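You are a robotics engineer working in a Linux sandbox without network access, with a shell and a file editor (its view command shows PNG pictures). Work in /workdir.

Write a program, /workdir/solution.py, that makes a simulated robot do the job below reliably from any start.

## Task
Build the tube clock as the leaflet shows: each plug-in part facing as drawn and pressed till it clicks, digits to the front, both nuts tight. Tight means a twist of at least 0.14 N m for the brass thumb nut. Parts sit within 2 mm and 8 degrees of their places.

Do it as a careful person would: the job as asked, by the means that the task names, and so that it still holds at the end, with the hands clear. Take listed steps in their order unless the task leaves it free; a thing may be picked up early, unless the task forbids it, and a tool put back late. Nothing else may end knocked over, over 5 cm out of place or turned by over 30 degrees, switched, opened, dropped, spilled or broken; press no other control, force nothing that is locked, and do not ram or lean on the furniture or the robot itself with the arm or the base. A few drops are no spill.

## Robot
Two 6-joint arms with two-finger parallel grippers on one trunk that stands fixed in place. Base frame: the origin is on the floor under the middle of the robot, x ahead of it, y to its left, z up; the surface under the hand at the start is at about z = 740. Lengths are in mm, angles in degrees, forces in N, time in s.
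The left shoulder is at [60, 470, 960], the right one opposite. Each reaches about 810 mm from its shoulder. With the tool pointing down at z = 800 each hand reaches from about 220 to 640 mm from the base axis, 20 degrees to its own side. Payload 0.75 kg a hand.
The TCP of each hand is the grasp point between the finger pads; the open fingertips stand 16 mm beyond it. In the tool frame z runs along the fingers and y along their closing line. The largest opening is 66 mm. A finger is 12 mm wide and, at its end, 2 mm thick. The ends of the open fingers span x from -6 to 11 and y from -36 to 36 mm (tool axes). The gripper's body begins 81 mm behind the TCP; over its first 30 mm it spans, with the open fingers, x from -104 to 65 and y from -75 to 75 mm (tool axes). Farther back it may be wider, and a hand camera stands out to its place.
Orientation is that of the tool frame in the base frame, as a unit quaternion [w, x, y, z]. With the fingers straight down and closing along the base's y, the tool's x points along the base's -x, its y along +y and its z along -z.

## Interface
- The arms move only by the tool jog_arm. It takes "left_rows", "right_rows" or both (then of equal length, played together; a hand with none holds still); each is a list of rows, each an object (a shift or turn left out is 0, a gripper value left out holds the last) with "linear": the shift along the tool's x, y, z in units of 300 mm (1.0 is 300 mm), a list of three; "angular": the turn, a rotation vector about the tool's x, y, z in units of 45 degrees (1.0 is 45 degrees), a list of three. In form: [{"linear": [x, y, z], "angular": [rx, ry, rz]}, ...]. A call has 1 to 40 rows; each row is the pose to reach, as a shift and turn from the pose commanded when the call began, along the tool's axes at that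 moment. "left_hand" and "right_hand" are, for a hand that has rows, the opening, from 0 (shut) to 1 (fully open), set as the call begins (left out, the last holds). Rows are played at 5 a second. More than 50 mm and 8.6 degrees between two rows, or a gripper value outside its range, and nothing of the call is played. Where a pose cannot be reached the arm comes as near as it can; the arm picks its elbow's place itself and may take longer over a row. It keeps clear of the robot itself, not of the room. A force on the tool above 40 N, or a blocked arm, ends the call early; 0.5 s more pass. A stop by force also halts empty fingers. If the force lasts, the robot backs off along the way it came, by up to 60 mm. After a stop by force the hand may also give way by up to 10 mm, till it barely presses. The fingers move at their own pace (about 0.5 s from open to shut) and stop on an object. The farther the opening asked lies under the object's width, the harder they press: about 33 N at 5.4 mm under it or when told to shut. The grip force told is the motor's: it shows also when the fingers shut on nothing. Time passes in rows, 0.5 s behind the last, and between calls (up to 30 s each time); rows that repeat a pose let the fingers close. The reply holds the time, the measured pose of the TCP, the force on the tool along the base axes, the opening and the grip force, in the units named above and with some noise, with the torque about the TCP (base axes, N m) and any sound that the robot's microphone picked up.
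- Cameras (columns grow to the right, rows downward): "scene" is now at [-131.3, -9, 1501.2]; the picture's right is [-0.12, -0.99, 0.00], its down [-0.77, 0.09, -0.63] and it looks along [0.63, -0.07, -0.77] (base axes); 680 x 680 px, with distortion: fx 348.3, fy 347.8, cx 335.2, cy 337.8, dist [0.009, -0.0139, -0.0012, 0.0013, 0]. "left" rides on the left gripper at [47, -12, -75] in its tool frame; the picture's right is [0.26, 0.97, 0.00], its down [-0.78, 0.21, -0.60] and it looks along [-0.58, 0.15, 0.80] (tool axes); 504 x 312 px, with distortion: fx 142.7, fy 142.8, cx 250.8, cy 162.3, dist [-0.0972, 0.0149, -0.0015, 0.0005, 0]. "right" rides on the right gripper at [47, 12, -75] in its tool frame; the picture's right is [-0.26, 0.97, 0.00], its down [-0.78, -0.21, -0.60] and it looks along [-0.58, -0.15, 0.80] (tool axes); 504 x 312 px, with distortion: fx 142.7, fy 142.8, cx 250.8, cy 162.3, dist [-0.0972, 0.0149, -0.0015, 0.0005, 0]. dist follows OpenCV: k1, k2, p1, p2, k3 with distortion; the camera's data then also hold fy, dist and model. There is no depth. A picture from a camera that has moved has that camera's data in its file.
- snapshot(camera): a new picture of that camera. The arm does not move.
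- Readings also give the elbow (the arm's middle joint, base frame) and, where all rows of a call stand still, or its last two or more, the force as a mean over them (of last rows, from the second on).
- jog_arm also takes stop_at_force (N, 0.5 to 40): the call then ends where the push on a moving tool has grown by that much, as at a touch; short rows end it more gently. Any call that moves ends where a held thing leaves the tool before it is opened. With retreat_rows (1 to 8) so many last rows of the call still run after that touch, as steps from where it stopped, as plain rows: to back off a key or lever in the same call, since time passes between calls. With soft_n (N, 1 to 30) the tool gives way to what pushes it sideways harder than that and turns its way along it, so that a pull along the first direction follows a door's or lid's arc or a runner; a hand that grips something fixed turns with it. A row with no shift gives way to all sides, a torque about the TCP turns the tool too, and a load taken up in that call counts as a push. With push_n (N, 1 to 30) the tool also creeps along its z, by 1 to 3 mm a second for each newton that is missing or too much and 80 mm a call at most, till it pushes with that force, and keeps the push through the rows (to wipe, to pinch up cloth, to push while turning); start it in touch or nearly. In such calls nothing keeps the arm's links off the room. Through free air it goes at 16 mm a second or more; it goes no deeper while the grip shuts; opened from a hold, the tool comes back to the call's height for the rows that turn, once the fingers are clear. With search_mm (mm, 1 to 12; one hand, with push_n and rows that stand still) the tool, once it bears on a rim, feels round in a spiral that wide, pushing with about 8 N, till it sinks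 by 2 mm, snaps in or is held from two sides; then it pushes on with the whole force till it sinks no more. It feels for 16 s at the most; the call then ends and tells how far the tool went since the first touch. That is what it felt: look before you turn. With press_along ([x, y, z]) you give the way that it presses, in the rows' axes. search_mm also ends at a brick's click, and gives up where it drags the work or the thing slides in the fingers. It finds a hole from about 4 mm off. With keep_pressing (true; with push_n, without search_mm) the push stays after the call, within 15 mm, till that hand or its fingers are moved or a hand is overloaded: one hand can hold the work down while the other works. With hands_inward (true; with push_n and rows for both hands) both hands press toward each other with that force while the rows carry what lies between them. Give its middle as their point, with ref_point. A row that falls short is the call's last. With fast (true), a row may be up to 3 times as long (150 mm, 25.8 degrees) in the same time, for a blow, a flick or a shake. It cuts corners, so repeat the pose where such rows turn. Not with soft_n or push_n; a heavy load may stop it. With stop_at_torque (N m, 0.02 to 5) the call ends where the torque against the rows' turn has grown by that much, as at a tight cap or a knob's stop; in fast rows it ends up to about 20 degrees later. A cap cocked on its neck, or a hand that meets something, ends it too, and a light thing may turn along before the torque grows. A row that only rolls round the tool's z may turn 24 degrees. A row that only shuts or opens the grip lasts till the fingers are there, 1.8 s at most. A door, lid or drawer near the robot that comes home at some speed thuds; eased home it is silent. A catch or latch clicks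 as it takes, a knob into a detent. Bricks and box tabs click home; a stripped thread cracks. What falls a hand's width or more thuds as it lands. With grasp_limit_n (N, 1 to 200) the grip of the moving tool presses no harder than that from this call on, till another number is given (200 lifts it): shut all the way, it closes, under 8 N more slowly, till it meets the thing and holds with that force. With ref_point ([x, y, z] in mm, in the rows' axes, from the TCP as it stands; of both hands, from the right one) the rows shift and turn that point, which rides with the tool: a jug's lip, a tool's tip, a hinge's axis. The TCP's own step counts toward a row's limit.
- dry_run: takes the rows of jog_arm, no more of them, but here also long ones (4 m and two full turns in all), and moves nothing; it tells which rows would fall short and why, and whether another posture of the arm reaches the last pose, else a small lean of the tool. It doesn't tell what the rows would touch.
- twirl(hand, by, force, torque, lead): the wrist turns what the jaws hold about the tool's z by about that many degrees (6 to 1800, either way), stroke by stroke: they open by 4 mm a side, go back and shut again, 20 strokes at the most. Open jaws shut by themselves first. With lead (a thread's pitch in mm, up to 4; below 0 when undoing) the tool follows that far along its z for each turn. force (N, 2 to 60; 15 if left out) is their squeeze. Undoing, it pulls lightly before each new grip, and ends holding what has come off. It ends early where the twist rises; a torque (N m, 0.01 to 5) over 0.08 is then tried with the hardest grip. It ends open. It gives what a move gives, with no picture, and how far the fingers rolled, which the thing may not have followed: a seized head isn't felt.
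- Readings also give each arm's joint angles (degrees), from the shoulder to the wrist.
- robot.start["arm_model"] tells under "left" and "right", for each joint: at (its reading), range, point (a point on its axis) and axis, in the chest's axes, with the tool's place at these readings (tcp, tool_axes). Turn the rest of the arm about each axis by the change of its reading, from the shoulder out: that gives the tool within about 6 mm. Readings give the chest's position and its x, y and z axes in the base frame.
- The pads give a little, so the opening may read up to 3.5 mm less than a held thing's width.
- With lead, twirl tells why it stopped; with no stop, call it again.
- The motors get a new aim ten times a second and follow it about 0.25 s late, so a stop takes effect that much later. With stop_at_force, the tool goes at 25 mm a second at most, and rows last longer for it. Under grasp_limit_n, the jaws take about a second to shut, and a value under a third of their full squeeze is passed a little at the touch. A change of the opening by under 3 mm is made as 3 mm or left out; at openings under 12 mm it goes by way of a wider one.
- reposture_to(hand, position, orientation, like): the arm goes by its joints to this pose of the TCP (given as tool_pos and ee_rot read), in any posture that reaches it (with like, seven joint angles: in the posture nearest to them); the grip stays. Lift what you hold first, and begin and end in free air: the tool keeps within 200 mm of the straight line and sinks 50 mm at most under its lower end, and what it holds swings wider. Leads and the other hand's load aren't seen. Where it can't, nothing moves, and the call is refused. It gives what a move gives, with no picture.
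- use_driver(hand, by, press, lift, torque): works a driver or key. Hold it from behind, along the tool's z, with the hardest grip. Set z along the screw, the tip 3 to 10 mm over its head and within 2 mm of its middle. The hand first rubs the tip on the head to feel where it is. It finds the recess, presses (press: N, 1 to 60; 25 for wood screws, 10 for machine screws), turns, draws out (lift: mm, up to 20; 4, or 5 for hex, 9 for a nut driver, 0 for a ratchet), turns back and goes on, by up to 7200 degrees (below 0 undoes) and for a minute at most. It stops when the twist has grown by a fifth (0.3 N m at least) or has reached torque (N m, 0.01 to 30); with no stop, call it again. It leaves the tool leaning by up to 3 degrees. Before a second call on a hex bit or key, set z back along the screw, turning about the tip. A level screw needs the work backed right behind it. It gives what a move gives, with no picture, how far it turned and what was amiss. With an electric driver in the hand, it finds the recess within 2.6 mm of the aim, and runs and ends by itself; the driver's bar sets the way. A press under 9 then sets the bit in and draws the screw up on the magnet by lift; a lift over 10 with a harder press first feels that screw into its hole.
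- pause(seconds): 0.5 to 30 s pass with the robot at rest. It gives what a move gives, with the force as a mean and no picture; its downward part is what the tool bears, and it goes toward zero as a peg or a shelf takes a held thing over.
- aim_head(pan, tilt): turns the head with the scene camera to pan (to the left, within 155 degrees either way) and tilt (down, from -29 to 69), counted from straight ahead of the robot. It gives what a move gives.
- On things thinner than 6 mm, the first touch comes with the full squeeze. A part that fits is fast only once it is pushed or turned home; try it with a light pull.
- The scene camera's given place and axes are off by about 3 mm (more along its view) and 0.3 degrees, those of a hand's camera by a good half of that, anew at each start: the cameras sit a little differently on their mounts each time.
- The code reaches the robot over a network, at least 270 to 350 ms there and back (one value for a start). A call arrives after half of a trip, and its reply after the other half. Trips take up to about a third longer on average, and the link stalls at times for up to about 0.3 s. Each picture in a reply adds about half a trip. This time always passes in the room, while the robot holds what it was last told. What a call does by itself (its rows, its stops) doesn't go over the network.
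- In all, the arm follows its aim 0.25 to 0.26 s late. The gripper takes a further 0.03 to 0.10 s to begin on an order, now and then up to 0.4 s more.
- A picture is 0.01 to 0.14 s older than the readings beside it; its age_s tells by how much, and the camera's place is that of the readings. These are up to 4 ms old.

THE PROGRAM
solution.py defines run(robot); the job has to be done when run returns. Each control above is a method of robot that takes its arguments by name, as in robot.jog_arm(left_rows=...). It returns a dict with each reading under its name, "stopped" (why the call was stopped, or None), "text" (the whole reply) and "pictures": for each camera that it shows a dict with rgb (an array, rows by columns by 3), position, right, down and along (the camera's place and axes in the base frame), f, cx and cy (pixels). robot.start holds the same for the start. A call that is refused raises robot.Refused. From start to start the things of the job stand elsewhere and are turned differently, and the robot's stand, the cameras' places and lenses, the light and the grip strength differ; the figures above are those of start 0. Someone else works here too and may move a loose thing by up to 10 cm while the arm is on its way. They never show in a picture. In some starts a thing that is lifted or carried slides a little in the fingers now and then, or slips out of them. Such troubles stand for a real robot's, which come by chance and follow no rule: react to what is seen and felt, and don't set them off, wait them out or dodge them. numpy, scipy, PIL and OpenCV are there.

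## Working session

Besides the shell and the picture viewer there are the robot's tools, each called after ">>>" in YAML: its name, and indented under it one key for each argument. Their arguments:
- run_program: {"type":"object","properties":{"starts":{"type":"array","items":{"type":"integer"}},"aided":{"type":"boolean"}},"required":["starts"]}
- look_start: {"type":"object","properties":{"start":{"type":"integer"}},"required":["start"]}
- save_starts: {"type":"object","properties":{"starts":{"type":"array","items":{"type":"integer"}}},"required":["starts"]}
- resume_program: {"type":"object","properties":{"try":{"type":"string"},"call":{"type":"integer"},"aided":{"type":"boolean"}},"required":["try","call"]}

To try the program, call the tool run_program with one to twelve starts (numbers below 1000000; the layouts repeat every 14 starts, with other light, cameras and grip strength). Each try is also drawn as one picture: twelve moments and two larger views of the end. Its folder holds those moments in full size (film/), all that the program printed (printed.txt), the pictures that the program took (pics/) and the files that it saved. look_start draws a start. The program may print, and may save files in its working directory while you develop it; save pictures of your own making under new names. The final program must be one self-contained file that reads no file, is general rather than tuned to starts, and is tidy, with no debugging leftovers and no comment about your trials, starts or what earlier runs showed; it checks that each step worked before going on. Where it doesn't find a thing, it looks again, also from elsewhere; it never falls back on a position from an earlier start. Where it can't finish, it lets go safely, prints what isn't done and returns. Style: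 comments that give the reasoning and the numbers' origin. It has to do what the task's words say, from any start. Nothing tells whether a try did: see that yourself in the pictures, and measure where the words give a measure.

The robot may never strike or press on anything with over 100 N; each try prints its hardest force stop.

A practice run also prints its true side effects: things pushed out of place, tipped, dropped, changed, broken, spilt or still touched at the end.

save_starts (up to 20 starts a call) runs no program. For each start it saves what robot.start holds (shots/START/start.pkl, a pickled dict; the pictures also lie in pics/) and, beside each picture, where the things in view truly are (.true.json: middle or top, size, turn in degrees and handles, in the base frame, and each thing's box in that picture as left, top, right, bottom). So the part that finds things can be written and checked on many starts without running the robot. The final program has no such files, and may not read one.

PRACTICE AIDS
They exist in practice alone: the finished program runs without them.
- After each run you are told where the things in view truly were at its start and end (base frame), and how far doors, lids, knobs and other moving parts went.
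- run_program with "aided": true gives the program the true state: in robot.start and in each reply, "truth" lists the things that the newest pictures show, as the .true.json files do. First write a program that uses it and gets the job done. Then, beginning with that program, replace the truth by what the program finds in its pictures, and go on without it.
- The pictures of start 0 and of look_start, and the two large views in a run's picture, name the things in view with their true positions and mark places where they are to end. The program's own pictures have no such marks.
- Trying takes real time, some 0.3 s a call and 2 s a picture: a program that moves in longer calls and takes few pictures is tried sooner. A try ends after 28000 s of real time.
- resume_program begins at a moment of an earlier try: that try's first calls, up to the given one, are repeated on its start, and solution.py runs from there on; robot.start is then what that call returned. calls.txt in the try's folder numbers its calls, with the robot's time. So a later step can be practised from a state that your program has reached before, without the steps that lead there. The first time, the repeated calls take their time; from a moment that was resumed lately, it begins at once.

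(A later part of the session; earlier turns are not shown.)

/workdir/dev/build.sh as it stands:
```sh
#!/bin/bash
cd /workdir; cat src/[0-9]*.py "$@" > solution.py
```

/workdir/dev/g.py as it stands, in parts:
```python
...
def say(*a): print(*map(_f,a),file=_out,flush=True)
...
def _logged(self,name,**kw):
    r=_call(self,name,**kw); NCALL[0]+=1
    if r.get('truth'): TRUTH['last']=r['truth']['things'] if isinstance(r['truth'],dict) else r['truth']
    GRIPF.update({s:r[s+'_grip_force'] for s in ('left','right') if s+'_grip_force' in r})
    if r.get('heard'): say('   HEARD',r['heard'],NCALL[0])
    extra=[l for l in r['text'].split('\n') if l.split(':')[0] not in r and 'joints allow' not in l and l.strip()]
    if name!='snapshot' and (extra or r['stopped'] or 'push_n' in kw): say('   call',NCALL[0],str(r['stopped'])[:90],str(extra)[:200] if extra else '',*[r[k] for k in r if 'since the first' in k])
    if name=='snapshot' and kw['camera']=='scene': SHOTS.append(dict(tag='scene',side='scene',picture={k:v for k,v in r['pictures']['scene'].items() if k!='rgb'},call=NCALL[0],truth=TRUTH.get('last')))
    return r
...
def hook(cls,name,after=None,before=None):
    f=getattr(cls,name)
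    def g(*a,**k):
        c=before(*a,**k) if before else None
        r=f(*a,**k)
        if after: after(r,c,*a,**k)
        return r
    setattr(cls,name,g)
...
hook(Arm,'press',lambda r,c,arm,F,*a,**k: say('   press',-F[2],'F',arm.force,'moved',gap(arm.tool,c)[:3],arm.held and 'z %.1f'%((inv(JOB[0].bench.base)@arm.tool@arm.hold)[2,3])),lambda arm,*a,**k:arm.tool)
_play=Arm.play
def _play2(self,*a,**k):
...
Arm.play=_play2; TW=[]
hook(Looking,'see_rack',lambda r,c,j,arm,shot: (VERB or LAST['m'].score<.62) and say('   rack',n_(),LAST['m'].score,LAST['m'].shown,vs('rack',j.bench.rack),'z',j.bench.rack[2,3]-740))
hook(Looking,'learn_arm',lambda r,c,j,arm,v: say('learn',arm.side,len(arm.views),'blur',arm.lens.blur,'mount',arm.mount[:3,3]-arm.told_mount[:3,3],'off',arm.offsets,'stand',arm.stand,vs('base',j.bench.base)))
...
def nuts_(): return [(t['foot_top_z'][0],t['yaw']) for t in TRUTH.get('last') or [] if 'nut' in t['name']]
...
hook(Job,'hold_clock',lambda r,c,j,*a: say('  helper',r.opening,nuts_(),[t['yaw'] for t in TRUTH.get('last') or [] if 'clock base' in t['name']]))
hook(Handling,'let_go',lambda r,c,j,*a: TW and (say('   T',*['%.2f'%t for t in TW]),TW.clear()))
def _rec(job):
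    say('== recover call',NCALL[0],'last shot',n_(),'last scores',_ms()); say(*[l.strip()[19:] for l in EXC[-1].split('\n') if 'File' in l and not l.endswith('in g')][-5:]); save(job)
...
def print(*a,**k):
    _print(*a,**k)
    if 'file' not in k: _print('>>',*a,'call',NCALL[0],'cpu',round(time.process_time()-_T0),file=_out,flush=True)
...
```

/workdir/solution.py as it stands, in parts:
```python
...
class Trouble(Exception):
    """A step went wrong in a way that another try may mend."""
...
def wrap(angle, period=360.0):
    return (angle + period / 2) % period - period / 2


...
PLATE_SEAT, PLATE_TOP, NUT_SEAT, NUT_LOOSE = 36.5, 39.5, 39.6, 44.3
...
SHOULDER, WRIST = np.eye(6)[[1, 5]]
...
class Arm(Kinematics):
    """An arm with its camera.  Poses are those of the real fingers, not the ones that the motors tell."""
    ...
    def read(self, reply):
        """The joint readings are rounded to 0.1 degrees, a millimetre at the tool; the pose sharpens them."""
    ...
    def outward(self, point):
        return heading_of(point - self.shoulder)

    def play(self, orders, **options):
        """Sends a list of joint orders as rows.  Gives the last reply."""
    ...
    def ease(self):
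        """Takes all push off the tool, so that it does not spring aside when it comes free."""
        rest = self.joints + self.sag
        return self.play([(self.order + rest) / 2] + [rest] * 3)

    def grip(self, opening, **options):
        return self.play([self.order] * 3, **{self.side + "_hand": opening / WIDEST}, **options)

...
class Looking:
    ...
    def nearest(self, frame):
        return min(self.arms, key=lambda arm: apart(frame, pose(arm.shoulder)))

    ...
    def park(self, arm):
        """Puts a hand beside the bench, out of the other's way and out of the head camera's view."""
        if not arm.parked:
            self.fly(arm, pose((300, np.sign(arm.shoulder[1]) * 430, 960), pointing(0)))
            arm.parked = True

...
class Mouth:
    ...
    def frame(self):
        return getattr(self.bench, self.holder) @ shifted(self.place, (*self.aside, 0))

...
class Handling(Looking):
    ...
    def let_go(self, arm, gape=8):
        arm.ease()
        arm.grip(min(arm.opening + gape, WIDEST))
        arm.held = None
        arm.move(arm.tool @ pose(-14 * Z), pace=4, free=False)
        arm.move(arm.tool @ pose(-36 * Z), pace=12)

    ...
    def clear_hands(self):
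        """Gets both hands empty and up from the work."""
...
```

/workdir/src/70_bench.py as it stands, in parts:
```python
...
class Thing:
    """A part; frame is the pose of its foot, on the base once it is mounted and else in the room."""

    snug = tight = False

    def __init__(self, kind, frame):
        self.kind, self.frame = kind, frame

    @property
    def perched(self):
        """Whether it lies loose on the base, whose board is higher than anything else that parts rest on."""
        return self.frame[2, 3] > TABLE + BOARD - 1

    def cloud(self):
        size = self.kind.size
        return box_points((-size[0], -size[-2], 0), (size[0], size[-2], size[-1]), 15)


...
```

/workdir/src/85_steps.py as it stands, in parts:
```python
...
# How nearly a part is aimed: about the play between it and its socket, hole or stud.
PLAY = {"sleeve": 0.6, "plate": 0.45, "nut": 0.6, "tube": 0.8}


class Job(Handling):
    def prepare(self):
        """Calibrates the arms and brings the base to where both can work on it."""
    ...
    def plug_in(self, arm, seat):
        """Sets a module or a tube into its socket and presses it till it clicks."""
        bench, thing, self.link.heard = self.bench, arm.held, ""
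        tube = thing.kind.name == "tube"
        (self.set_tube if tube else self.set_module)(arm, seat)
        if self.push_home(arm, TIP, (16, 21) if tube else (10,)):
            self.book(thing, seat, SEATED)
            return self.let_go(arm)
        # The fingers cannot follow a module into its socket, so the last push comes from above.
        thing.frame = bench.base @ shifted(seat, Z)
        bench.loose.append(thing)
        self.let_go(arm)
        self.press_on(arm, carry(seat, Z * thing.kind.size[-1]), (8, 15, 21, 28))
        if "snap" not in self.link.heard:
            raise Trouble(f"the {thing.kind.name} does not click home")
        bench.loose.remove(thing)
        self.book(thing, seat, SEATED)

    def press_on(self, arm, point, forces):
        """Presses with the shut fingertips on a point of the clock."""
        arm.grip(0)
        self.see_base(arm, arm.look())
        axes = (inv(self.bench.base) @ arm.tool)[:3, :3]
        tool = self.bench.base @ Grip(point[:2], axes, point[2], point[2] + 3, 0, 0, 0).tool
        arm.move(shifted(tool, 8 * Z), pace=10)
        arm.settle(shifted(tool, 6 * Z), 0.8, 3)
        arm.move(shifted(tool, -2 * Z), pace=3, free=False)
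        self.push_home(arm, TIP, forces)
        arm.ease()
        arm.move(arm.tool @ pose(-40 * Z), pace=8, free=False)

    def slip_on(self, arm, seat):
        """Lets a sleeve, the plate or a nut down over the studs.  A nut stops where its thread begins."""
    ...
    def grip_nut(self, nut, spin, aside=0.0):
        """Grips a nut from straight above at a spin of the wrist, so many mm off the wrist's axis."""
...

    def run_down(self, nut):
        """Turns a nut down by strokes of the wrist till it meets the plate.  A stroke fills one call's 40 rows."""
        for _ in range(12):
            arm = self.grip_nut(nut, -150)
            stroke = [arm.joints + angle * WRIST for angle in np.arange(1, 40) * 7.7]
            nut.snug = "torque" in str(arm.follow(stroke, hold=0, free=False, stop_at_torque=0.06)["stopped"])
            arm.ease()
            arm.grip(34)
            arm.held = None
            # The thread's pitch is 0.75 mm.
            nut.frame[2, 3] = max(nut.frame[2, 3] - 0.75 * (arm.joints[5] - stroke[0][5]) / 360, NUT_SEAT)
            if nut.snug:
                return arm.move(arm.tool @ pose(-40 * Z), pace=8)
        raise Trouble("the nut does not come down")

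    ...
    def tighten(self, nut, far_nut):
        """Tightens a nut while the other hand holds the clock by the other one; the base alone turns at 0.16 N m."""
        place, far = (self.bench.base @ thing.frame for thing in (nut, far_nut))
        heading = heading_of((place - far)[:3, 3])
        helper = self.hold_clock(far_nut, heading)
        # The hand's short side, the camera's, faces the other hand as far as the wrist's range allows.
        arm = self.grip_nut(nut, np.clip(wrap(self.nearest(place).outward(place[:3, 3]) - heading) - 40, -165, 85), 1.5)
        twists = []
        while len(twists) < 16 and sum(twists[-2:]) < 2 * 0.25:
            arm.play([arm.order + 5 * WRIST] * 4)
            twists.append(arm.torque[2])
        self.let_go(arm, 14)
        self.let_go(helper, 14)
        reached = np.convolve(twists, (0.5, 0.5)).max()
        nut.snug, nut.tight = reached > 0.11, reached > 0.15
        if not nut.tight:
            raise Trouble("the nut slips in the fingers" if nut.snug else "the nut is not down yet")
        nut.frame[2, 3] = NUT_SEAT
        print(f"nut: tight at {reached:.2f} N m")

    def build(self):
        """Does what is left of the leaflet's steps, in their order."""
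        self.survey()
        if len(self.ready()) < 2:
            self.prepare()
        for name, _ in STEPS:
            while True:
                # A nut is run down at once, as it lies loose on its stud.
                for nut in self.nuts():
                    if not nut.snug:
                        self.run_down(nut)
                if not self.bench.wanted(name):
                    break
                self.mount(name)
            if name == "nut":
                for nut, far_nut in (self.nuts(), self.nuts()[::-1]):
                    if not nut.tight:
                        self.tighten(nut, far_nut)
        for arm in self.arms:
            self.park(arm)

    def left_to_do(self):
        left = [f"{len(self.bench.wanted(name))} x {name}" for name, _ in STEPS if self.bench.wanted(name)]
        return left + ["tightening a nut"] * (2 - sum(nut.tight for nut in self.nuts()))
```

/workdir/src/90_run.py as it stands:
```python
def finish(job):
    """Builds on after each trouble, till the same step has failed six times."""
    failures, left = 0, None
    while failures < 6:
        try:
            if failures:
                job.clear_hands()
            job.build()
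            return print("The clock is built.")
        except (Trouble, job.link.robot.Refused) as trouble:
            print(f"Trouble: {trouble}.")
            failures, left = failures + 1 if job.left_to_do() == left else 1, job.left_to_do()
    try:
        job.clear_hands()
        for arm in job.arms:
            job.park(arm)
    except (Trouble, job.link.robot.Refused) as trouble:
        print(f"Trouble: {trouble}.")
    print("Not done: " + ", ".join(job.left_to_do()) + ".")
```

```bash
cd /workdir && python - <<'E'
p='src/85_steps.py'; s=open(p).read()
a=s.index("        # The hand's short side, the camera's"); b=s.index("    def build(self):")
s=s[:a]+'''        # The hand's short side, the camera's, faces the other hand as far as the wrist's range allows.
        spin = np.clip(wrap(self.nearest(place).outward(place[:3, 3]) - heading) - 40, -165, 85)
        reached, nut.tries = [], nut.tries + 1
        for torque in TORQUES:
            arm = self.grip_nut(nut, spin, 1.5)
            stroke = [arm.order + angle * WRIST for angle in np.arange(1, 40) * 1.5]
            if "torque" in str(arm.play(stroke, stop_at_torque=torque)["stopped"]):
                reached.append(torque)
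            self.loosen_grip(arm)
            if len(reached) == 2:
                break
        self.let_go(arm, 0)
        self.let_go(helper, 14)
        nut.snug = nut.tight = len(reached) == 2
        if not nut.tight:
            raise Trouble("the nut does not get tight")
        nut.frame[2, 3] = NUT_SEAT
        print(f"nut: tight at {min(reached)} N m")

'''+s[b:]
s=s.replace('''            arm.ease()
            arm.grip(34)
            arm.held = None
            # The thread''','''            self.loosen_grip(arm)
            # The thread''')
s=s.replace('''    def run_down(self, nut):''','''    def loosen_grip(self, arm):
        arm.ease()
        arm.grip(34)
        arm.held = None

    def run_down(self, nut):''')
s=s.replace('''"tube": 0.8}
''','''"tube": 0.8}
# The torques at which tightening strokes stop.  The reading is some 0.03 N m unsure, so it takes two stops well
# over the 0.14 N m asked for; a weak grip slips on the knurl at about 0.2.
TORQUES = (0.2, 0.2, 0.2, 0.2, 0.18, 0.18, 0.17, 0.17)
''')
s=s.replace("(8, 15, 21, 28))","(8, 15, 21, 27, 33))")
s=s.replace("                    if not nut.tight:\n                        self.tighten","                    if not nut.tight and nut.tries < 2:\n                        self.tighten")
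open(p,'w').write(s)
p='src/70_bench.py'; s=open(p).read()
s=s.replace("    snug = tight = False\n","    snug, tight, tries = False, False, 0\n")
open(p,'w').write(s)
p='src/90_run.py'; s=open(p).read()
s=s.replace('''            return print("The clock is built.")
''','''            break
''').replace('''    print("Not done: " + ", ".join(job.left_to_do()) + ".")''','''    print("Not done: " + ", ".join(job.left_to_do()) + "." if job.left_to_do() else "The clock is built.")''')
s=s.replace('''    try:
        job.clear_hands()
        for arm in job.arms:
            job.park(arm)
''','''    try:
        job.clear_hands()
        for arm in job.arms:
            job.park(arm)
''')
open(p,'w').write(s)
p='dev/g.py'; s=open(p).read()
a=s.index("_play=Arm.play"); b=s.index("hook(Looking,'see_rack'")
s=s[:a]+s[b:]
s=s.replace("hook(Handling,'let_go',lambda r,c,j,*a: TW and (say('   T',*['%.2f'%t for t in TW]),TW.clear()))\n","hook(Job,'tighten',lambda r,c,j,*a: say('  nuts',nuts_()))\n")
s=s.replace("str(r['stopped'])[:90]","str(r['stopped'])[:64]")
open(p,'w').write(s)
E
cat src/90_run.py; dev/build.sh dev/g.py; python -c "import ast;ast.parse(open('/workdir/solution.py').read())"
```

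```text
def finish(job):
    """Builds on after each trouble, till the same step has failed six times."""
    failures, left = 0, None
    while failures < 6:
        try:
            if failures:
                job.clear_hands()
            job.build()
            break
        except (Trouble, job.link.robot.Refused) as trouble:
            print(f"Trouble: {trouble}.")
            failures, left = failures + 1 if job.left_to_do() == left else 1, job.left_to_do()
    try:
        job.clear_hands()
        for arm in job.arms:
            job.park(arm)
    except (Trouble, job.link.robot.Refused) as trouble:
        print(f"Trouble: {trouble}.")
    print("Not done: " + ", ".join(job.left_to_do()) + "." if job.left_to_do() else "The clock is built.")
```

>>> run_program:
  starts: [14,15,16,17,18,19,20,21,22,23,24,25]
  aided: true

```text
start 14: the program ran to its end; ended at 2214 s after 941 calls; force stops 0; side effects: none; picture: runs/043_start14/film.png
truly, at the start (base frame, mm): clock base middle [434.0, -39.0, 764.0], turned -152.0 degrees; gold cover plate middle [605.0, -13.0, 753.0], turned -89.0 degrees; black sleeve middle [588.0, -219.0, 749.0], turned 28.0 degrees; black sleeve middle [484.0, -231.0, 749.0], turned 68.0 degrees; controller chip middle [504.0, -191.0, 744.0], turned 167.0 degrees; red power module middle [443.0, -223.0, 748.0], turned -167.0 degrees; blue timer module middle [395.0, -189.0, 746.0], turned -110.0 degrees; round buzzer middle [355.0, -350.0, 746.0], turned 79.0 degrees; brass thumb nut middle [548.0, -293.0, 746.0], turned -114.0 degrees; brass thumb nut middle [641.0, -191.0, 746.0], turned -85.0 degrees; digit tube middle [571.0, 261.0, 778.0], turned -89.0 degrees; digit tube middle [565.0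, 216.0, 778.0], turned -111.0 degrees; digit tube middle [559.0, 170.0, 778.0], turned -72.0 degrees; digit tube middle [622.0, 255.0, 778.0], turned -102.0 degrees; digit tube middle [616.0, 209.0, 778.0], turned -85.0 degrees; digit tube middle [610.0, 163.0, 778.0], turned -125.0 degrees
truly, at the end (base frame, mm): clock base middle [288.0, -27.0, 764.0], turned -97.0 degrees; gold cover plate middle [288.0, -27.0, 778.0], turned -97.0 degrees; black sleeve middle [280.0, -124.0, 767.0], turned 92.0 degrees; brass thumb nut middle [280.0, -123.0, 786.0], turned -100.0 degrees; brass thumb nut middle [303.0, 69.0, 786.0], turned -72.0 degrees; digit tube middle [275.0, -12.0, 791.0], turned -97.0 degrees; digit tube middle [283.0, 49.0, 791.0], turned -98.0 degrees; digit tube middle [280.0, 23.0, 791.0], turned -97.0 degrees; digit tube middle [272.0, -38.0, 791.0], turned -97.0 degrees; digit tube middle [268.0, -73.0, 791.0], turned -97.0 degrees; digit tube middle [265.0, -98.0, 791.0], turned -97.0 degrees; key switch middle [483.0, -451.0, 748.0], turned -81.0 degrees; key switch middle [483.0, -503.0, 748.0], turned -97.0 degrees; key switch middle [483.0, -555.0, 748.0], turned -86.0 degrees; green solder spool middle [542.0, 390.0, 754.0], turned -75.0 degrees; key switch middle [545.0, -451.0, 748.0], turned -100.0 degrees
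chip: in place
red module: in place
blue module: in place
buzzer: in place
sleeve: in place
sleeve: in place
plate: in place
nut: in place
nut: in place
nut: tight at 0.2 N m
nut: tight at 0.2 N m
tube: in place
tube: in place
tube: in place
tube: in place
tube: in place
tube: in place
The clock is built.

start 15: the program ran to its end; ended at 2542 s after 1070 calls; force stops 0; side effects: none; picture: runs/043_start15/film.png
truly, at the start (base frame, mm): clock base middle [426.0, -153.0, 764.0], turned 174.0 degrees; gold cover plate middle [624.0, 43.0, 753.0], turned -94.0 degrees; black sleeve middle [566.0, -166.0, 749.0], turned 168.0 degrees; black sleeve middle [315.0, -241.0, 749.0], turned -10.0 degrees; controller chip middle [606.0, -303.0, 744.0], turned 158.0 degrees; red power module middle [535.0, -29.0, 748.0], turned 82.0 degrees; blue timer module middle [738.0, -293.0, 746.0], turned 67.0 degrees; round buzzer middle [463.0, -72.0, 746.0], turned -28.0 degrees; brass thumb nut middle [582.0, -234.0, 746.0], turned 48.0 degrees; brass thumb nut middle [655.0, -287.0, 746.0], turned 168.0 degrees; digit tube middle [412.0, 138.0, 778.0], turned -70.0 degrees; digit tube middle [422.0, 93.0, 778.0], turned -92.0 degrees; digit tube middle [432.0, 48.0, 778.0], turned -53.0 degrees; digit tube middle [463.0, 149.0, 778.0], turned -83.0 degrees; digit tube middle [473.0, 104.0, 778.0], turned -66.0 degrees; digit tube middle [483.0, 59.0, 778.0], turned -106.0 degrees
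truly, at the end (base frame, mm): clock base middle [302.0, -16.0, 764.0], turned -96.0 degrees; gold cover plate middle [302.0, -17.0, 778.0], turned -96.0 degrees; black sleeve middle [296.0, -114.0, 767.0], turned 14.0 degrees; brass thumb nut middle [296.0, -113.0, 786.0], turned 48.0 degrees; brass thumb nut middle [316.0, 80.0, 786.0], turned -163.0 degrees; digit tube middle [287.0, -28.0, 791.0], turned -95.0 degrees; digit tube middle [290.0, -2.0, 791.0], turned -96.0 degrees; digit tube middle [293.0, 33.0, 791.0], turned -95.0 degrees; digit tube middle [296.0, 59.0, 791.0], turned -96.0 degrees; digit tube middle [283.0, -63.0, 791.0], turned -78.0 degrees; digit tube middle [280.0, -89.0, 791.0], turned -96.0 degrees; key switch middle [483.0, -451.0, 748.0], turned -81.0 degrees; key switch middle [483.0, -503.0, 748.0], turned -97.0 degrees; key switch middle [483.0, -555.0, 748.0], turned -86.0 degrees; green solder spool middle [542.0, 390.0, 754.0], turned -75.0 degrees; key switch middle [545.0, -451.0, 748.0], turned -100.0 degrees
chip: in place
red module: in place
Trouble: the blue module does not click home.
blue module: in place
buzzer: in place
sleeve: in place
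sleeve: in place
plate: in place
nut: in place
nut: in place
nut: tight at 0.2 N m
nut: tight at 0.2 N m
tube: in place
tube: in place
tube: in place
tube: in place
tube: in place
tube: in place
The clock is built.

start 16: the program ran to its end; ended at 516 s after 170 calls; force stops 5, the hardest at 46 N; side effects: none; picture: runs/043_start16/film.png
truly, at the start (base frame, mm): clock base middle [379.0, 91.0, 764.0], turned 174.0 degrees; gold cover plate middle [632.0, 31.0, 753.0], turned -77.0 degrees; black sleeve middle [499.0, -94.0, 749.0], turned 99.0 degrees; black sleeve middle [668.0, -220.0, 749.0], turned 145.0 degrees; controller chip middle [476.0, -176.0, 744.0], turned 81.0 degrees; red power module middle [540.0, -108.0, 748.0], turned 18.0 degrees; blue timer module middle [285.0, -76.0, 746.0], turned -132.0 degrees; brass thumb nut middle [530.0, -187.0, 746.0], turned 118.0 degrees; brass thumb nut middle [618.0, -185.0, 746.0], turned -106.0 degrees; digit tube middle [526.0, 293.0, 778.0], turned -45.0 degrees; digit tube middle [554.0, 256.0, 778.0], turned -67.0 degrees; digit tube middle [581.0, 219.0, 778.0], turned -28.0 degrees; digit tube middle [568.0, 324.0, 778.0], turned -58.0 degrees; digit tube middle [595.0, 287.0, 778.0], turned -41.0 degrees; digit tube middle [623.0, 250.0, 778.0], turned -81.0 degrees; tube rack middle [574.0, 271.0, 748.0], turned -53.0 degrees
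truly, at the end (base frame, mm): clock base middle [295.0, -23.0, 764.0], turned -90.0 degrees; gold cover plate middle [632.0, 31.0, 753.0], turned -77.0 degrees; black sleeve middle [499.0, -94.0, 749.0], turned 99.0 degrees; black sleeve middle [668.0, -220.0, 749.0], turned 145.0 degrees; controller chip middle [476.0, -176.0, 744.0], turned 81.0 degrees; red power module middle [540.0, -108.0, 748.0], turned 18.0 degrees; blue timer module middle [336.0, 172.0, 746.0], turned -120.0 degrees; round buzzer middle [716.0, -215.0, 746.0], turned -32.0 degrees; brass thumb nut middle [530.0, -187.0, 746.0], turned 118.0 degrees; brass thumb nut middle [618.0, -185.0, 746.0], turned -106.0 degrees; digit tube middle [526.0, 293.0, 778.0], turned -45.0 degrees; digit tube middle [554.0, 256.0, 778.0], turned -67.0 degrees; digit tube middle [581.0, 219.0, 778.0], turned -28.0 degrees; digit tube middle [568.0, 324.0, 778.0], turned -58.0 degrees; digit tube middle [595.0, 287.0, 778.0], turned -41.0 degrees; digit tube middle [623.0, 250.0, 778.0], turned -81.0 degrees
Trouble: the chip is not where it was.
Trouble: the chip is not where it was.
Trouble: the chip is not square between the fingers.
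Trouble: the chip is not where it was.
Trouble: the chip is not where it was.
Trouble: the chip is not where it was.
Not done: 1 x chip, 1 x red module, 1 x blue module, 1 x buzzer, 2 x sleeve, 1 x plate, 2 x nut, 6 x tube, tightening a nut, tightening a nut.

start 17: the program ran to its end; ended at 1341 s after 577 calls; force stops 1, the hardest at 42 N; side effects: none; picture: runs/043_start17/film.png
truly, at the start (base frame, mm): clock base middle [342.0, 34.0, 764.0], turned -97.0 degrees; gold cover plate middle [581.0, -183.0, 753.0], turned -87.0 degrees; black sleeve middle [531.0, -321.0, 749.0], turned -61.0 degrees; black sleeve middle [402.0, -107.0, 749.0], turned -158.0 degrees; controller chip middle [601.0, -464.0, 744.0], turned -64.0 degrees; red power module middle [513.0, -164.0, 748.0], turned 82.0 degrees; blue timer module middle [401.0, -186.0, 746.0], turned -144.0 degrees; brass thumb nut middle [591.0, -337.0, 746.0], turned -116.0 degrees; brass thumb nut middle [668.0, -280.0, 746.0], turned -100.0 degrees; digit tube middle [472.0, 145.0, 778.0], turned -83.0 degrees; digit tube middle [471.0, 99.0, 778.0], turned -105.0 degrees; digit tube middle [470.0, 53.0, 778.0], turned -66.0 degrees; digit tube middle [524.0, 144.0, 778.0], turned -96.0 degrees; digit tube middle [523.0, 98.0, 778.0], turned -79.0 degrees; digit tube middle [522.0, 52.0, 778.0], turned -119.0 degrees; cover rest middle [581.0, -183.0, 746.0], turned -89.0 degrees
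truly, at the end (base frame, mm): clock base middle [336.0, 23.0, 764.0], turned -100.0 degrees; gold cover plate middle [336.0, 23.0, 778.0], turned -100.0 degrees; black sleeve middle [323.0, -73.0, 767.0], turned -137.0 degrees; blue timer module middle [346.0, -20.0, 764.0], turned -100.0 degrees; brass thumb nut middle [591.0, -337.0, 746.0], turned -116.0 degrees; brass thumb nut middle [324.0, -74.0, 786.0], turned -59.0 degrees; digit tube middle [472.0, 145.0, 778.0], turned -83.0 degrees; digit tube middle [471.0, 99.0, 778.0], turned -105.0 degrees; digit tube middle [470.0, 53.0, 778.0], turned -66.0 degrees; digit tube middle [524.0, 144.0, 778.0], turned -96.0 degrees; digit tube middle [523.0, 98.0, 778.0], turned -79.0 degrees; digit tube middle [522.0, 52.0, 778.0], turned -119.0 degrees; key switch middle [483.0, -501.0, 748.0], turned -81.0 degrees; key switch middle [483.0, -553.0, 748.0], turned -97.0 degrees; key switch middle [483.0, -605.0, 748.0], turned -86.0 degrees; green solder spool middle [542.0, 340.0, 754.0], turned -75.0 degrees
truly, parts that move: brown shipping carton right bottom flap turns from 90 (shut) to 0 (open) degrees: -0 at the start, -0 to -0 on the way, -0 at the end
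chip: in place
red module: in place
blue module: in place
Trouble: the buzzer does not click home.
buzzer: in place
sleeve: in place
sleeve: in place
plate: in place
Trouble: the nut is not where it was.
nut: in place
Trouble: the nut is out of reach.
Trouble: the nut is not square between the fingers.
Trouble: the nut is out of reach.
Trouble: the nut is out of reach.
Trouble: the nut is out of reach.
Trouble: the nut is out of reach.
Not done: 1 x nut, 6 x tube, tightening a nut, tightening a nut.

start 18: the program ran to its end; ended at 2418 s after 1057 calls; force stops 0; side effects: none; picture: runs/043_start18/film.png
truly, at the start (base frame, mm): clock base middle [343.0, -11.0, 764.0], turned -47.0 degrees; gold cover plate middle [585.0, -96.0, 753.0], turned -102.0 degrees; black sleeve middle [486.0, 45.0, 749.0], turned 128.0 degrees; black sleeve middle [488.0, -126.0, 749.0], turned 14.0 degrees; controller chip middle [473.0, -290.0, 744.0], turned -166.0 degrees; red power module middle [631.0, -372.0, 748.0], turned 3.0 degrees; blue timer module middle [489.0, -165.0, 746.0], turned 68.0 degrees; round buzzer middle [335.0, -241.0, 746.0], turned -146.0 degrees; brass thumb nut middle [561.0, -244.0, 746.0], turned 4.0 degrees; brass thumb nut middle [758.0, -325.0, 746.0], turned 104.0 degrees; digit tube middle [362.0, 228.0, 778.0], turned -58.0 degrees; digit tube middle [381.0, 186.0, 778.0], turned -80.0 degrees; digit tube middle [400.0, 144.0, 778.0], turned -41.0 degrees; digit tube middle [410.0, 249.0, 778.0], turned -71.0 degrees; digit tube middle [428.0, 207.0, 778.0], turned -54.0 degrees; digit tube middle [447.0, 165.0, 778.0], turned -94.0 degrees
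truly, at the end (base frame, mm): clock base middle [299.0, -19.0, 764.0], turned -99.0 degrees; gold cover plate middle [298.0, -19.0, 778.0], turned -99.0 degrees; black sleeve middle [287.0, -115.0, 767.0], turned 35.0 degrees; brass thumb nut middle [287.0, -116.0, 786.0], turned 4.0 degrees; brass thumb nut middle [318.0, 76.0, 786.0], turned 53.0 degrees; digit tube middle [283.0, -30.0, 791.0], turned -99.0 degrees; digit tube middle [287.0, -4.0, 791.0], turned -100.0 degrees; digit tube middle [292.0, 30.0, 791.0], turned -99.0 degrees; digit tube middle [297.0, 56.0, 791.0], turned -100.0 degrees; digit tube middle [277.0, -64.0, 791.0], turned -99.0 degrees; digit tube middle [273.0, -90.0, 791.0], turned -100.0 degrees; key switch middle [483.0, -451.0, 748.0], turned -81.0 degrees; key switch middle [483.0, -503.0, 748.0], turned -97.0 degrees; key switch middle [483.0, -555.0, 748.0], turned -86.0 degrees; key switch middle [545.0, -451.0, 748.0], turned -100.0 degrees; green solder spool middle [542.0, 390.0, 754.0], turned -75.0 degrees
chip: in place
red module: in place
Trouble: the blue module does not go into its place.
blue module: in place
buzzer: in place
sleeve: in place
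sleeve: in place
plate: in place
nut: in place
nut: in place
nut: tight at 0.2 N m
nut: tight at 0.2 N m
tube: in place
tube: in place
tube: in place
tube: in place
tube: in place
tube: in place
The clock is built.

start 19: the program ran to its end; ended at 1541 s after 621 calls; force stops 0; side effects: none; picture: runs/043_start19/film.png
truly, at the start (base frame, mm): clock base middle [381.0, -23.0, 764.0], turned -128.0 degrees; gold cover plate middle [590.0, -56.0, 753.0], turned -125.0 degrees; black sleeve middle [598.0, -293.0, 749.0], turned 41.0 degrees; black sleeve middle [364.0, -167.0, 749.0], turned 25.0 degrees; controller chip middle [604.0, -338.0, 744.0], turned -71.0 degrees; red power module middle [290.0, -180.0, 748.0], turned -41.0 degrees; blue timer module middle [423.0, -166.0, 746.0], turned 158.0 degrees; round buzzer middle [415.0, -336.0, 746.0], turned 66.0 degrees; brass thumb nut middle [512.0, -305.0, 746.0], turned -75.0 degrees; brass thumb nut middle [554.0, -211.0, 746.0], turned -55.0 degrees; digit tube middle [548.0, 200.0, 778.0], turned -71.0 degrees; digit tube middle [557.0, 155.0, 778.0], turned -93.0 degrees; digit tube middle [566.0, 110.0, 778.0], turned -54.0 degrees; digit tube middle [600.0, 210.0, 778.0], turned -84.0 degrees; digit tube middle [608.0, 165.0, 778.0], turned -67.0 degrees; digit tube middle [617.0, 119.0, 778.0], turned -107.0 degrees
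truly, at the end (base frame, mm): clock base middle [296.0, -32.0, 764.0], turned -92.0 degrees; gold cover plate middle [296.0, -32.0, 778.0], turned -92.0 degrees; black sleeve middle [296.0, -129.0, 767.0], turned 55.0 degrees; brass thumb nut middle [453.0, -218.0, 746.0], turned 80.0 degrees; brass thumb nut middle [296.0, -129.0, 786.0], turned -27.0 degrees; digit tube middle [548.0, 200.0, 778.0], turned -71.0 degrees; digit tube middle [557.0, 155.0, 778.0], turned -93.0 degrees; digit tube middle [566.0, 110.0, 778.0], turned -54.0 degrees; digit tube middle [600.0, 210.0, 778.0], turned -84.0 degrees; digit tube middle [608.0, 165.0, 778.0], turned -67.0 degrees; digit tube middle [617.0, 119.0, 778.0], turned -107.0 degrees; key switch middle [483.0, -451.0, 748.0], turned -81.0 degrees; key switch middle [483.0, -503.0, 748.0], turned -97.0 degrees; key switch middle [483.0, -555.0, 748.0], turned -86.0 degrees; key switch middle [545.0, -451.0, 748.0], turned -100.0 degrees; green solder spool middle [542.0, 390.0, 754.0], turned -75.0 degrees
truly, parts that move: brown shipping carton right bottom flap turns from 90 (shut) to 0 (open) degrees: -0 at the start, -0 to -0 on the way, -0 at the end; brown shipping carton back bottom flap turns from 90 (shut) to 0 (open) degrees: 0 at the start, 0 to 0 on the way, 0 at the end
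Trouble: the base is no longer in the hand.
chip: in place
red module: in place
blue module: in place
buzzer: in place
sleeve: in place
sleeve: in place
plate: in place
Trouble: the nut is no longer in the hand.
Trouble: the nut is not where it was.
nut: in place
Trouble: the nut is out of reach.
Trouble: the nut is out of reach.
Trouble: the nut is not where it was.
Trouble: the nut is out of reach.
Trouble: the nut is not where it was.
Trouble: no nut is in sight.
Not done: 1 x nut, 6 x tube, tightening a nut, tightening a nut.

start 20: the program ran to its end; ended at 775 s after 339 calls; force stops 0; side effects: none; picture: runs/043_start20/film.png
truly, at the start (base frame, mm): clock base middle [513.0, 69.0, 764.0], turned -96.0 degrees; gold cover plate middle [632.0, 96.0, 753.0], turned -96.0 degrees; black sleeve middle [415.0, -185.0, 749.0], turned 15.0 degrees; black sleeve middle [362.0, -196.0, 749.0], turned -161.0 degrees; controller chip middle [353.0, 21.0, 744.0], turned 77.0 degrees; red power module middle [514.0, -91.0, 748.0], turned 116.0 degrees; blue timer module middle [438.0, -74.0, 746.0], turned -103.0 degrees; round buzzer middle [390.0, -40.0, 746.0], turned 162.0 degrees; brass thumb nut middle [571.0, -205.0, 746.0], turned -110.0 degrees; brass thumb nut middle [654.0, -165.0, 746.0], turned -142.0 degrees; digit tube middle [462.0, 353.0, 778.0], turned -99.0 degrees; digit tube middle [448.0, 309.0, 778.0], turned -121.0 degrees; digit tube middle [435.0, 265.0, 778.0], turned -82.0 degrees; digit tube middle [511.0, 338.0, 778.0], turned -112.0 degrees; digit tube middle [498.0, 294.0, 778.0], turned -95.0 degrees; digit tube middle [485.0, 250.0, 778.0], turned -135.0 degrees
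truly, at the end (base frame, mm): clock base middle [345.0, -2.0, 764.0], turned -90.0 degrees; gold cover plate middle [632.0, 96.0, 753.0], turned -96.0 degrees; black sleeve middle [415.0, -185.0, 749.0], turned 15.0 degrees; black sleeve middle [362.0, -196.0, 749.0], turned -161.0 degrees; controller chip middle [363.0, 52.0, 762.0], turned -90.0 degrees; red power module middle [362.0, -1.0, 766.0], turned -90.0 degrees; blue timer module middle [362.0, -43.0, 764.0], turned -90.0 degrees; round buzzer middle [390.0, -40.0, 746.0], turned 162.0 degrees; brass thumb nut middle [571.0, -205.0, 746.0], turned -110.0 degrees; brass thumb nut middle [654.0, -165.0, 746.0], turned -142.0 degrees; digit tube middle [462.0, 353.0, 778.0], turned -99.0 degrees; digit tube middle [448.0, 309.0, 778.0], turned -121.0 degrees; digit tube middle [435.0, 265.0, 778.0], turned -82.0 degrees; digit tube middle [511.0, 338.0, 778.0], turned -112.0 degrees; digit tube middle [498.0, 294.0, 778.0], turned -95.0 degrees; digit tube middle [485.0, 250.0, 778.0], turned -135.0 degrees
Trouble: the base is no longer in the hand.
Trouble: the chip is out of reach.
chip: in place
red module: in place
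blue module: in place
Trouble: the buzzer is out of reach.
Trouble: the buzzer is not where it was.
Trouble: the buzzer is not where it was.
Trouble: the buzzer is not where it was.
Trouble: the buzzer is not where it was.
Trouble: the buzzer is out of reach.
Not done: 1 x buzzer, 2 x sleeve, 1 x plate, 2 x nut, 6 x tube, tightening a nut, tightening a nut.

start 21: the program ran to its end; ended at 2277 s after 986 calls; force stops 0; side effects: none; picture: runs/043_start21/film.png
truly, at the start (base frame, mm): clock base middle [349.0, -84.0, 764.0], turned 102.0 degrees; gold cover plate middle [659.0, 88.0, 753.0], turned -99.0 degrees; black sleeve middle [519.0, -86.0, 749.0], turned -143.0 degrees; black sleeve middle [679.0, -136.0, 749.0], turned 83.0 degrees; controller chip middle [676.0, -337.0, 744.0], turned 146.0 degrees; red power module middle [494.0, -353.0, 748.0], turned 171.0 degrees; blue timer module middle [519.0, -42.0, 746.0], turned -141.0 degrees; brass thumb nut middle [629.0, -144.0, 746.0], turned -69.0 degrees; brass thumb nut middle [606.0, -244.0, 746.0], turned 77.0 degrees; digit tube middle [494.0, 302.0, 778.0], turned -73.0 degrees; digit tube middle [502.0, 256.0, 778.0], turned -95.0 degrees; digit tube middle [509.0, 211.0, 778.0], turned -56.0 degrees; digit tube middle [545.0, 310.0, 778.0], turned -86.0 degrees; digit tube middle [553.0, 265.0, 778.0], turned -69.0 degrees; digit tube middle [560.0, 219.0, 778.0], turned -109.0 degrees; tube rack middle [527.0, 260.0, 748.0], turned -81.0 degrees
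truly, at the end (base frame, mm): clock base middle [310.0, -4.0, 764.0], turned -96.0 degrees; gold cover plate middle [310.0, -4.0, 778.0], turned -96.0 degrees; black sleeve middle [304.0, -101.0, 767.0], turned -134.0 degrees; brass thumb nut middle [324.0, 92.0, 786.0], turned -72.0 degrees; brass thumb nut middle [304.0, -101.0, 786.0], turned 89.0 degrees; digit tube middle [303.0, 71.0, 791.0], turned -96.0 degrees; digit tube middle [301.0, 45.0, 791.0], turned -97.0 degrees; digit tube middle [294.0, -16.0, 791.0], turned -95.0 degrees; digit tube middle [297.0, 10.0, 791.0], turned -96.0 degrees; digit tube middle [291.0, -51.0, 791.0], turned -96.0 degrees; digit tube middle [288.0, -77.0, 791.0], turned -96.0 degrees; key switch middle [533.0, -453.0, 748.0], turned -97.0 degrees; key switch middle [533.0, -401.0, 748.0], turned -81.0 degrees; key switch middle [533.0, -505.0, 748.0], turned -86.0 degrees; tube rack middle [527.0, 261.0, 748.0], turned -81.0 degrees; green solder spool middle [592.0, 440.0, 754.0], turned -75.0 degrees
chip: in place
red module: in place
blue module: in place
buzzer: in place
sleeve: in place
sleeve: in place
plate: in place
nut: in place
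nut: in place
nut: tight at 0.2 N m
nut: tight at 0.2 N m
tube: in place
tube: in place
tube: in place
tube: in place
tube: in place
tube: in place
The clock is built.

start 22: the program ran to its end; ended at 519 s after 181 calls; force stops 30, the hardest at 51 N; side effects: none; picture: runs/043_start22/film.png
truly, at the start (base frame, mm): clock base middle [379.0, 67.0, 764.0], turned 136.0 degrees; gold cover plate middle [645.0, 97.0, 753.0], turned -86.0 degrees; black sleeve middle [570.0, 21.0, 749.0], turned -92.0 degrees; black sleeve middle [429.0, -204.0, 749.0], turned -80.0 degrees; controller chip middle [511.0, -177.0, 744.0], turned -98.0 degrees; red power module middle [649.0, -163.0, 748.0], turned -78.0 degrees; blue timer module middle [710.0, -240.0, 746.0], turned 136.0 degrees; round buzzer middle [485.0, -128.0, 746.0], turned -98.0 degrees; brass thumb nut middle [577.0, -116.0, 746.0], turned -53.0 degrees; brass thumb nut middle [594.0, -201.0, 746.0], turned -108.0 degrees; digit tube middle [427.0, 348.0, 778.0], turned -97.0 degrees; digit tube middle [415.0, 303.0, 778.0], turned -119.0 degrees; digit tube middle [403.0, 259.0, 778.0], turned -80.0 degrees; digit tube middle [477.0, 334.0, 778.0], turned -110.0 degrees; digit tube middle [466.0, 290.0, 778.0], turned -93.0 degrees; digit tube middle [454.0, 245.0, 778.0], turned -133.0 degrees
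truly, at the end (base frame, mm): clock base middle [302.0, -15.0, 764.0], turned -89.0 degrees; gold cover plate middle [645.0, 97.0, 753.0], turned -86.0 degrees; black sleeve middle [570.0, 21.0, 749.0], turned -92.0 degrees; black sleeve middle [429.0, -204.0, 749.0], turned -80.0 degrees; controller chip middle [511.0, -177.0, 744.0], turned -98.0 degrees; red power module middle [649.0, -163.0, 748.0], turned -78.0 degrees; blue timer module middle [710.0, -240.0, 746.0], turned 136.0 degrees; round buzzer middle [485.0, -128.0, 746.0], turned -98.0 degrees; brass thumb nut middle [577.0, -116.0, 746.0], turned -53.0 degrees; brass thumb nut middle [594.0, -201.0, 746.0], turned -108.0 degrees; digit tube middle [427.0, 348.0, 778.0], turned -97.0 degrees; digit tube middle [415.0, 303.0, 778.0], turned -119.0 degrees; digit tube middle [403.0, 259.0, 778.0], turned -80.0 degrees; digit tube middle [477.0, 334.0, 778.0], turned -110.0 degrees; digit tube middle [466.0, 290.0, 778.0], turned -93.0 degrees; digit tube middle [454.0, 245.0, 778.0], turned -133.0 degrees
Trouble: the chip is not where it was.
Trouble: the chip is out of reach.
Trouble: the chip is out of reach.
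Trouble: the chip is not square between the fingers.
Trouble: the chip is not square between the fingers.
Trouble: the chip is not square between the fingers.
Not done: 1 x chip, 1 x red module, 1 x blue module, 1 x buzzer, 2 x sleeve, 1 x plate, 2 x nut, 6 x tube, tightening a nut, tightening a nut.

start 23: the program ran to its end; ended at 2838 s after 1224 calls; force stops 1, the hardest at 40 N; side effects: none; picture: runs/043_start23/film.png
truly, at the start (base frame, mm): clock base middle [319.0, -158.0, 764.0], turned -97.0 degrees; gold cover plate middle [591.0, 47.0, 753.0], turned -91.0 degrees; black sleeve middle [444.0, -260.0, 749.0], turned -166.0 degrees; black sleeve middle [409.0, -56.0, 749.0], turned -157.0 degrees; controller chip middle [451.0, 43.0, 744.0], turned 75.0 degrees; red power module middle [472.0, -114.0, 748.0], turned -15.0 degrees; blue timer module middle [653.0, -415.0, 746.0], turned 104.0 degrees; brass thumb nut middle [563.0, -254.0, 746.0], turned -18.0 degrees; brass thumb nut middle [659.0, -135.0, 746.0], turned -87.0 degrees; digit tube middle [400.0, 260.0, 778.0], turned -77.0 degrees; digit tube middle [404.0, 214.0, 778.0], turned -99.0 degrees; digit tube middle [408.0, 168.0, 778.0], turned -60.0 degrees; digit tube middle [451.0, 265.0, 778.0], turned -90.0 degrees; digit tube middle [456.0, 219.0, 778.0], turned -73.0 degrees; digit tube middle [460.0, 173.0, 778.0], turned -113.0 degrees; tube rack middle [430.0, 216.0, 748.0], turned -85.0 degrees
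truly, at the end (base frame, mm): clock base middle [305.0, -10.0, 764.0], turned -96.0 degrees; gold cover plate middle [305.0, -10.0, 778.0], turned -96.0 degrees; black sleeve middle [299.0, -107.0, 767.0], turned -132.0 degrees; brass thumb nut middle [299.0, -107.0, 786.0], turned -17.0 degrees; brass thumb nut middle [320.0, 86.0, 786.0], turned -58.0 degrees; digit tube middle [300.0, 65.0, 791.0], turned -97.0 degrees; digit tube middle [297.0, 39.0, 791.0], turned -98.0 degrees; digit tube middle [290.0, -22.0, 791.0], turned -83.0 degrees; digit tube middle [293.0, 4.0, 791.0], turned -97.0 degrees; digit tube middle [286.0, -57.0, 791.0], turned -96.0 degrees; digit tube middle [283.0, -82.0, 791.0], turned -97.0 degrees; key switch middle [483.0, -451.0, 748.0], turned -81.0 degrees; key switch middle [483.0, -503.0, 748.0], turned -97.0 degrees; key switch middle [483.0, -555.0, 748.0], turned -86.0 degrees; key switch middle [545.0, -451.0, 748.0], turned -100.0 degrees; green solder spool middle [542.0, 390.0, 754.0], turned -75.0 degrees
chip: in place
red module: in place
blue module: in place
Trouble: the buzzer does not click home.
Trouble: the buzzer does not go into its place.
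buzzer: in place
sleeve: in place
sleeve: in place
plate: in place
nut: in place
nut: in place
nut: tight at 0.2 N m
nut: tight at 0.2 N m
tube: in place
tube: in place
tube: in place
tube: in place
tube: in place
tube: in place
The clock is built.

start 24: the program ran to its end; ended at 2360 s after 983 calls; force stops 1, the hardest at 42 N; side effects: none; picture: runs/043_start24/film.png
truly, at the start (base frame, mm): clock base middle [515.0, 89.0, 764.0], turned -93.0 degrees; gold cover plate middle [633.0, 127.0, 753.0], turned -92.0 degrees; black sleeve middle [569.0, -48.0, 749.0], turned -155.0 degrees; black sleeve middle [535.0, -247.0, 749.0], turned 159.0 degrees; controller chip middle [435.0, -60.0, 744.0], turned 177.0 degrees; red power module middle [424.0, 182.0, 748.0], turned 124.0 degrees; blue timer module middle [471.0, -113.0, 746.0], turned 34.0 degrees; round buzzer middle [414.0, 70.0, 746.0], turned -42.0 degrees; brass thumb nut middle [575.0, -144.0, 746.0], turned 15.0 degrees; brass thumb nut middle [606.0, -206.0, 746.0], turned 125.0 degrees; digit tube middle [436.0, 350.0, 778.0], turned -84.0 degrees; digit tube middle [434.0, 304.0, 778.0], turned -106.0 degrees; digit tube middle [432.0, 258.0, 778.0], turned -67.0 degrees; digit tube middle [488.0, 348.0, 778.0], turned -97.0 degrees; digit tube middle [486.0, 302.0, 778.0], turned -80.0 degrees; digit tube middle [484.0, 256.0, 778.0], turned -120.0 degrees
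truly, at the end (base frame, mm): clock base middle [294.0, -5.0, 764.0], turned -104.0 degrees; gold cover plate middle [294.0, -5.0, 778.0], turned -104.0 degrees; black sleeve middle [274.0, -100.0, 767.0], turned -171.0 degrees; brass thumb nut middle [274.0, -100.0, 786.0], turned 6.0 degrees; brass thumb nut middle [321.0, 88.0, 786.0], turned 133.0 degrees; digit tube middle [298.0, 71.0, 791.0], turned -104.0 degrees; digit tube middle [262.0, -73.0, 791.0], turned -106.0 degrees; digit tube middle [268.0, -48.0, 791.0], turned -103.0 degrees; digit tube middle [277.0, -14.0, 791.0], turned -105.0 degrees; digit tube middle [283.0, 11.0, 791.0], turned -104.0 degrees; digit tube middle [292.0, 45.0, 791.0], turned -105.0 degrees; key switch middle [483.0, -455.0, 748.0], turned -86.0 degrees; key switch middle [483.0, -403.0, 748.0], turned -97.0 degrees; key switch middle [483.0, -351.0, 748.0], turned -81.0 degrees; tube rack middle [458.0, 303.0, 748.0], turned -92.0 degrees; key switch middle [545.0, -455.0, 748.0], turned -93.0 degrees
chip: in place
red module: in place
blue module: in place
Trouble: the buzzer is not where it was.
Trouble: the buzzer does not click home.
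buzzer: in place
sleeve: in place
sleeve: in place
plate: in place
nut: in place
nut: in place
nut: tight at 0.2 N m
nut: tight at 0.2 N m
tube: in place
tube: in place
tube: in place
tube: in place
tube: in place
tube: in place
The clock is built.

start 25: the program ran to its end; ended at 392 s after 127 calls; force stops 6, the hardest at 46 N; side effects: none; picture: runs/043_start25/film.png
truly, at the start (base frame, mm): clock base middle [500.0, -108.0, 764.0], turned -74.0 degrees; gold cover plate middle [617.0, 42.0, 753.0], turned -87.0 degrees; black sleeve middle [643.0, -150.0, 749.0], turned -6.0 degrees; black sleeve middle [525.0, -278.0, 749.0], turned -25.0 degrees; controller chip middle [291.0, -165.0, 744.0], turned 46.0 degrees; red power module middle [478.0, 152.0, 748.0], turned -113.0 degrees; blue timer module middle [468.0, -265.0, 746.0], turned -163.0 degrees; round buzzer middle [562.0, -276.0, 746.0], turned -70.0 degrees; brass thumb nut middle [640.0, -101.0, 746.0], turned -55.0 degrees; brass thumb nut middle [680.0, -206.0, 746.0], turned 118.0 degrees; digit tube middle [436.0, 304.0, 778.0], turned -73.0 degrees; digit tube middle [443.0, 259.0, 778.0], turned -95.0 degrees; digit tube middle [451.0, 213.0, 778.0], turned -56.0 degrees; digit tube middle [488.0, 312.0, 778.0], turned -86.0 degrees; digit tube middle [495.0, 267.0, 778.0], turned -69.0 degrees; digit tube middle [502.0, 221.0, 778.0], turned -109.0 degrees
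truly, at the end (base frame, mm): clock base middle [300.0, -3.0, 764.0], turned -90.0 degrees; gold cover plate middle [617.0, 42.0, 753.0], turned -87.0 degrees; black sleeve middle [643.0, -150.0, 749.0], turned -6.0 degrees; black sleeve middle [525.0, -278.0, 749.0], turned -25.0 degrees; controller chip middle [291.0, -165.0, 744.0], turned 46.0 degrees; red power module middle [478.0, 152.0, 748.0], turned -113.0 degrees; blue timer module middle [468.0, -265.0, 746.0], turned -163.0 degrees; round buzzer middle [562.0, -276.0, 746.0], turned -70.0 degrees; brass thumb nut middle [640.0, -101.0, 746.0], turned -55.0 degrees; brass thumb nut middle [680.0, -206.0, 746.0], turned 118.0 degrees; digit tube middle [436.0, 304.0, 778.0], turned -73.0 degrees; digit tube middle [443.0, 259.0, 778.0], turned -95.0 degrees; digit tube middle [451.0, 213.0, 778.0], turned -56.0 degrees; digit tube middle [488.0, 312.0, 778.0], turned -86.0 degrees; digit tube middle [495.0, 267.0, 778.0], turned -69.0 degrees; digit tube middle [502.0, 221.0, 778.0], turned -109.0 degrees
Trouble: the chip is not where it was.
Trouble: the chip is out of reach.
Trouble: the chip is not square between the fingers.
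Trouble: the chip is not where it was.
Trouble: the chip is not where it was.
Trouble: the chip is out of reach.
Not done: 1 x chip, 1 x red module, 1 x blue module, 1 x buzzer, 2 x sleeve, 1 x plate, 2 x nut, 6 x tube, tightening a nut, tightening a nut.
```

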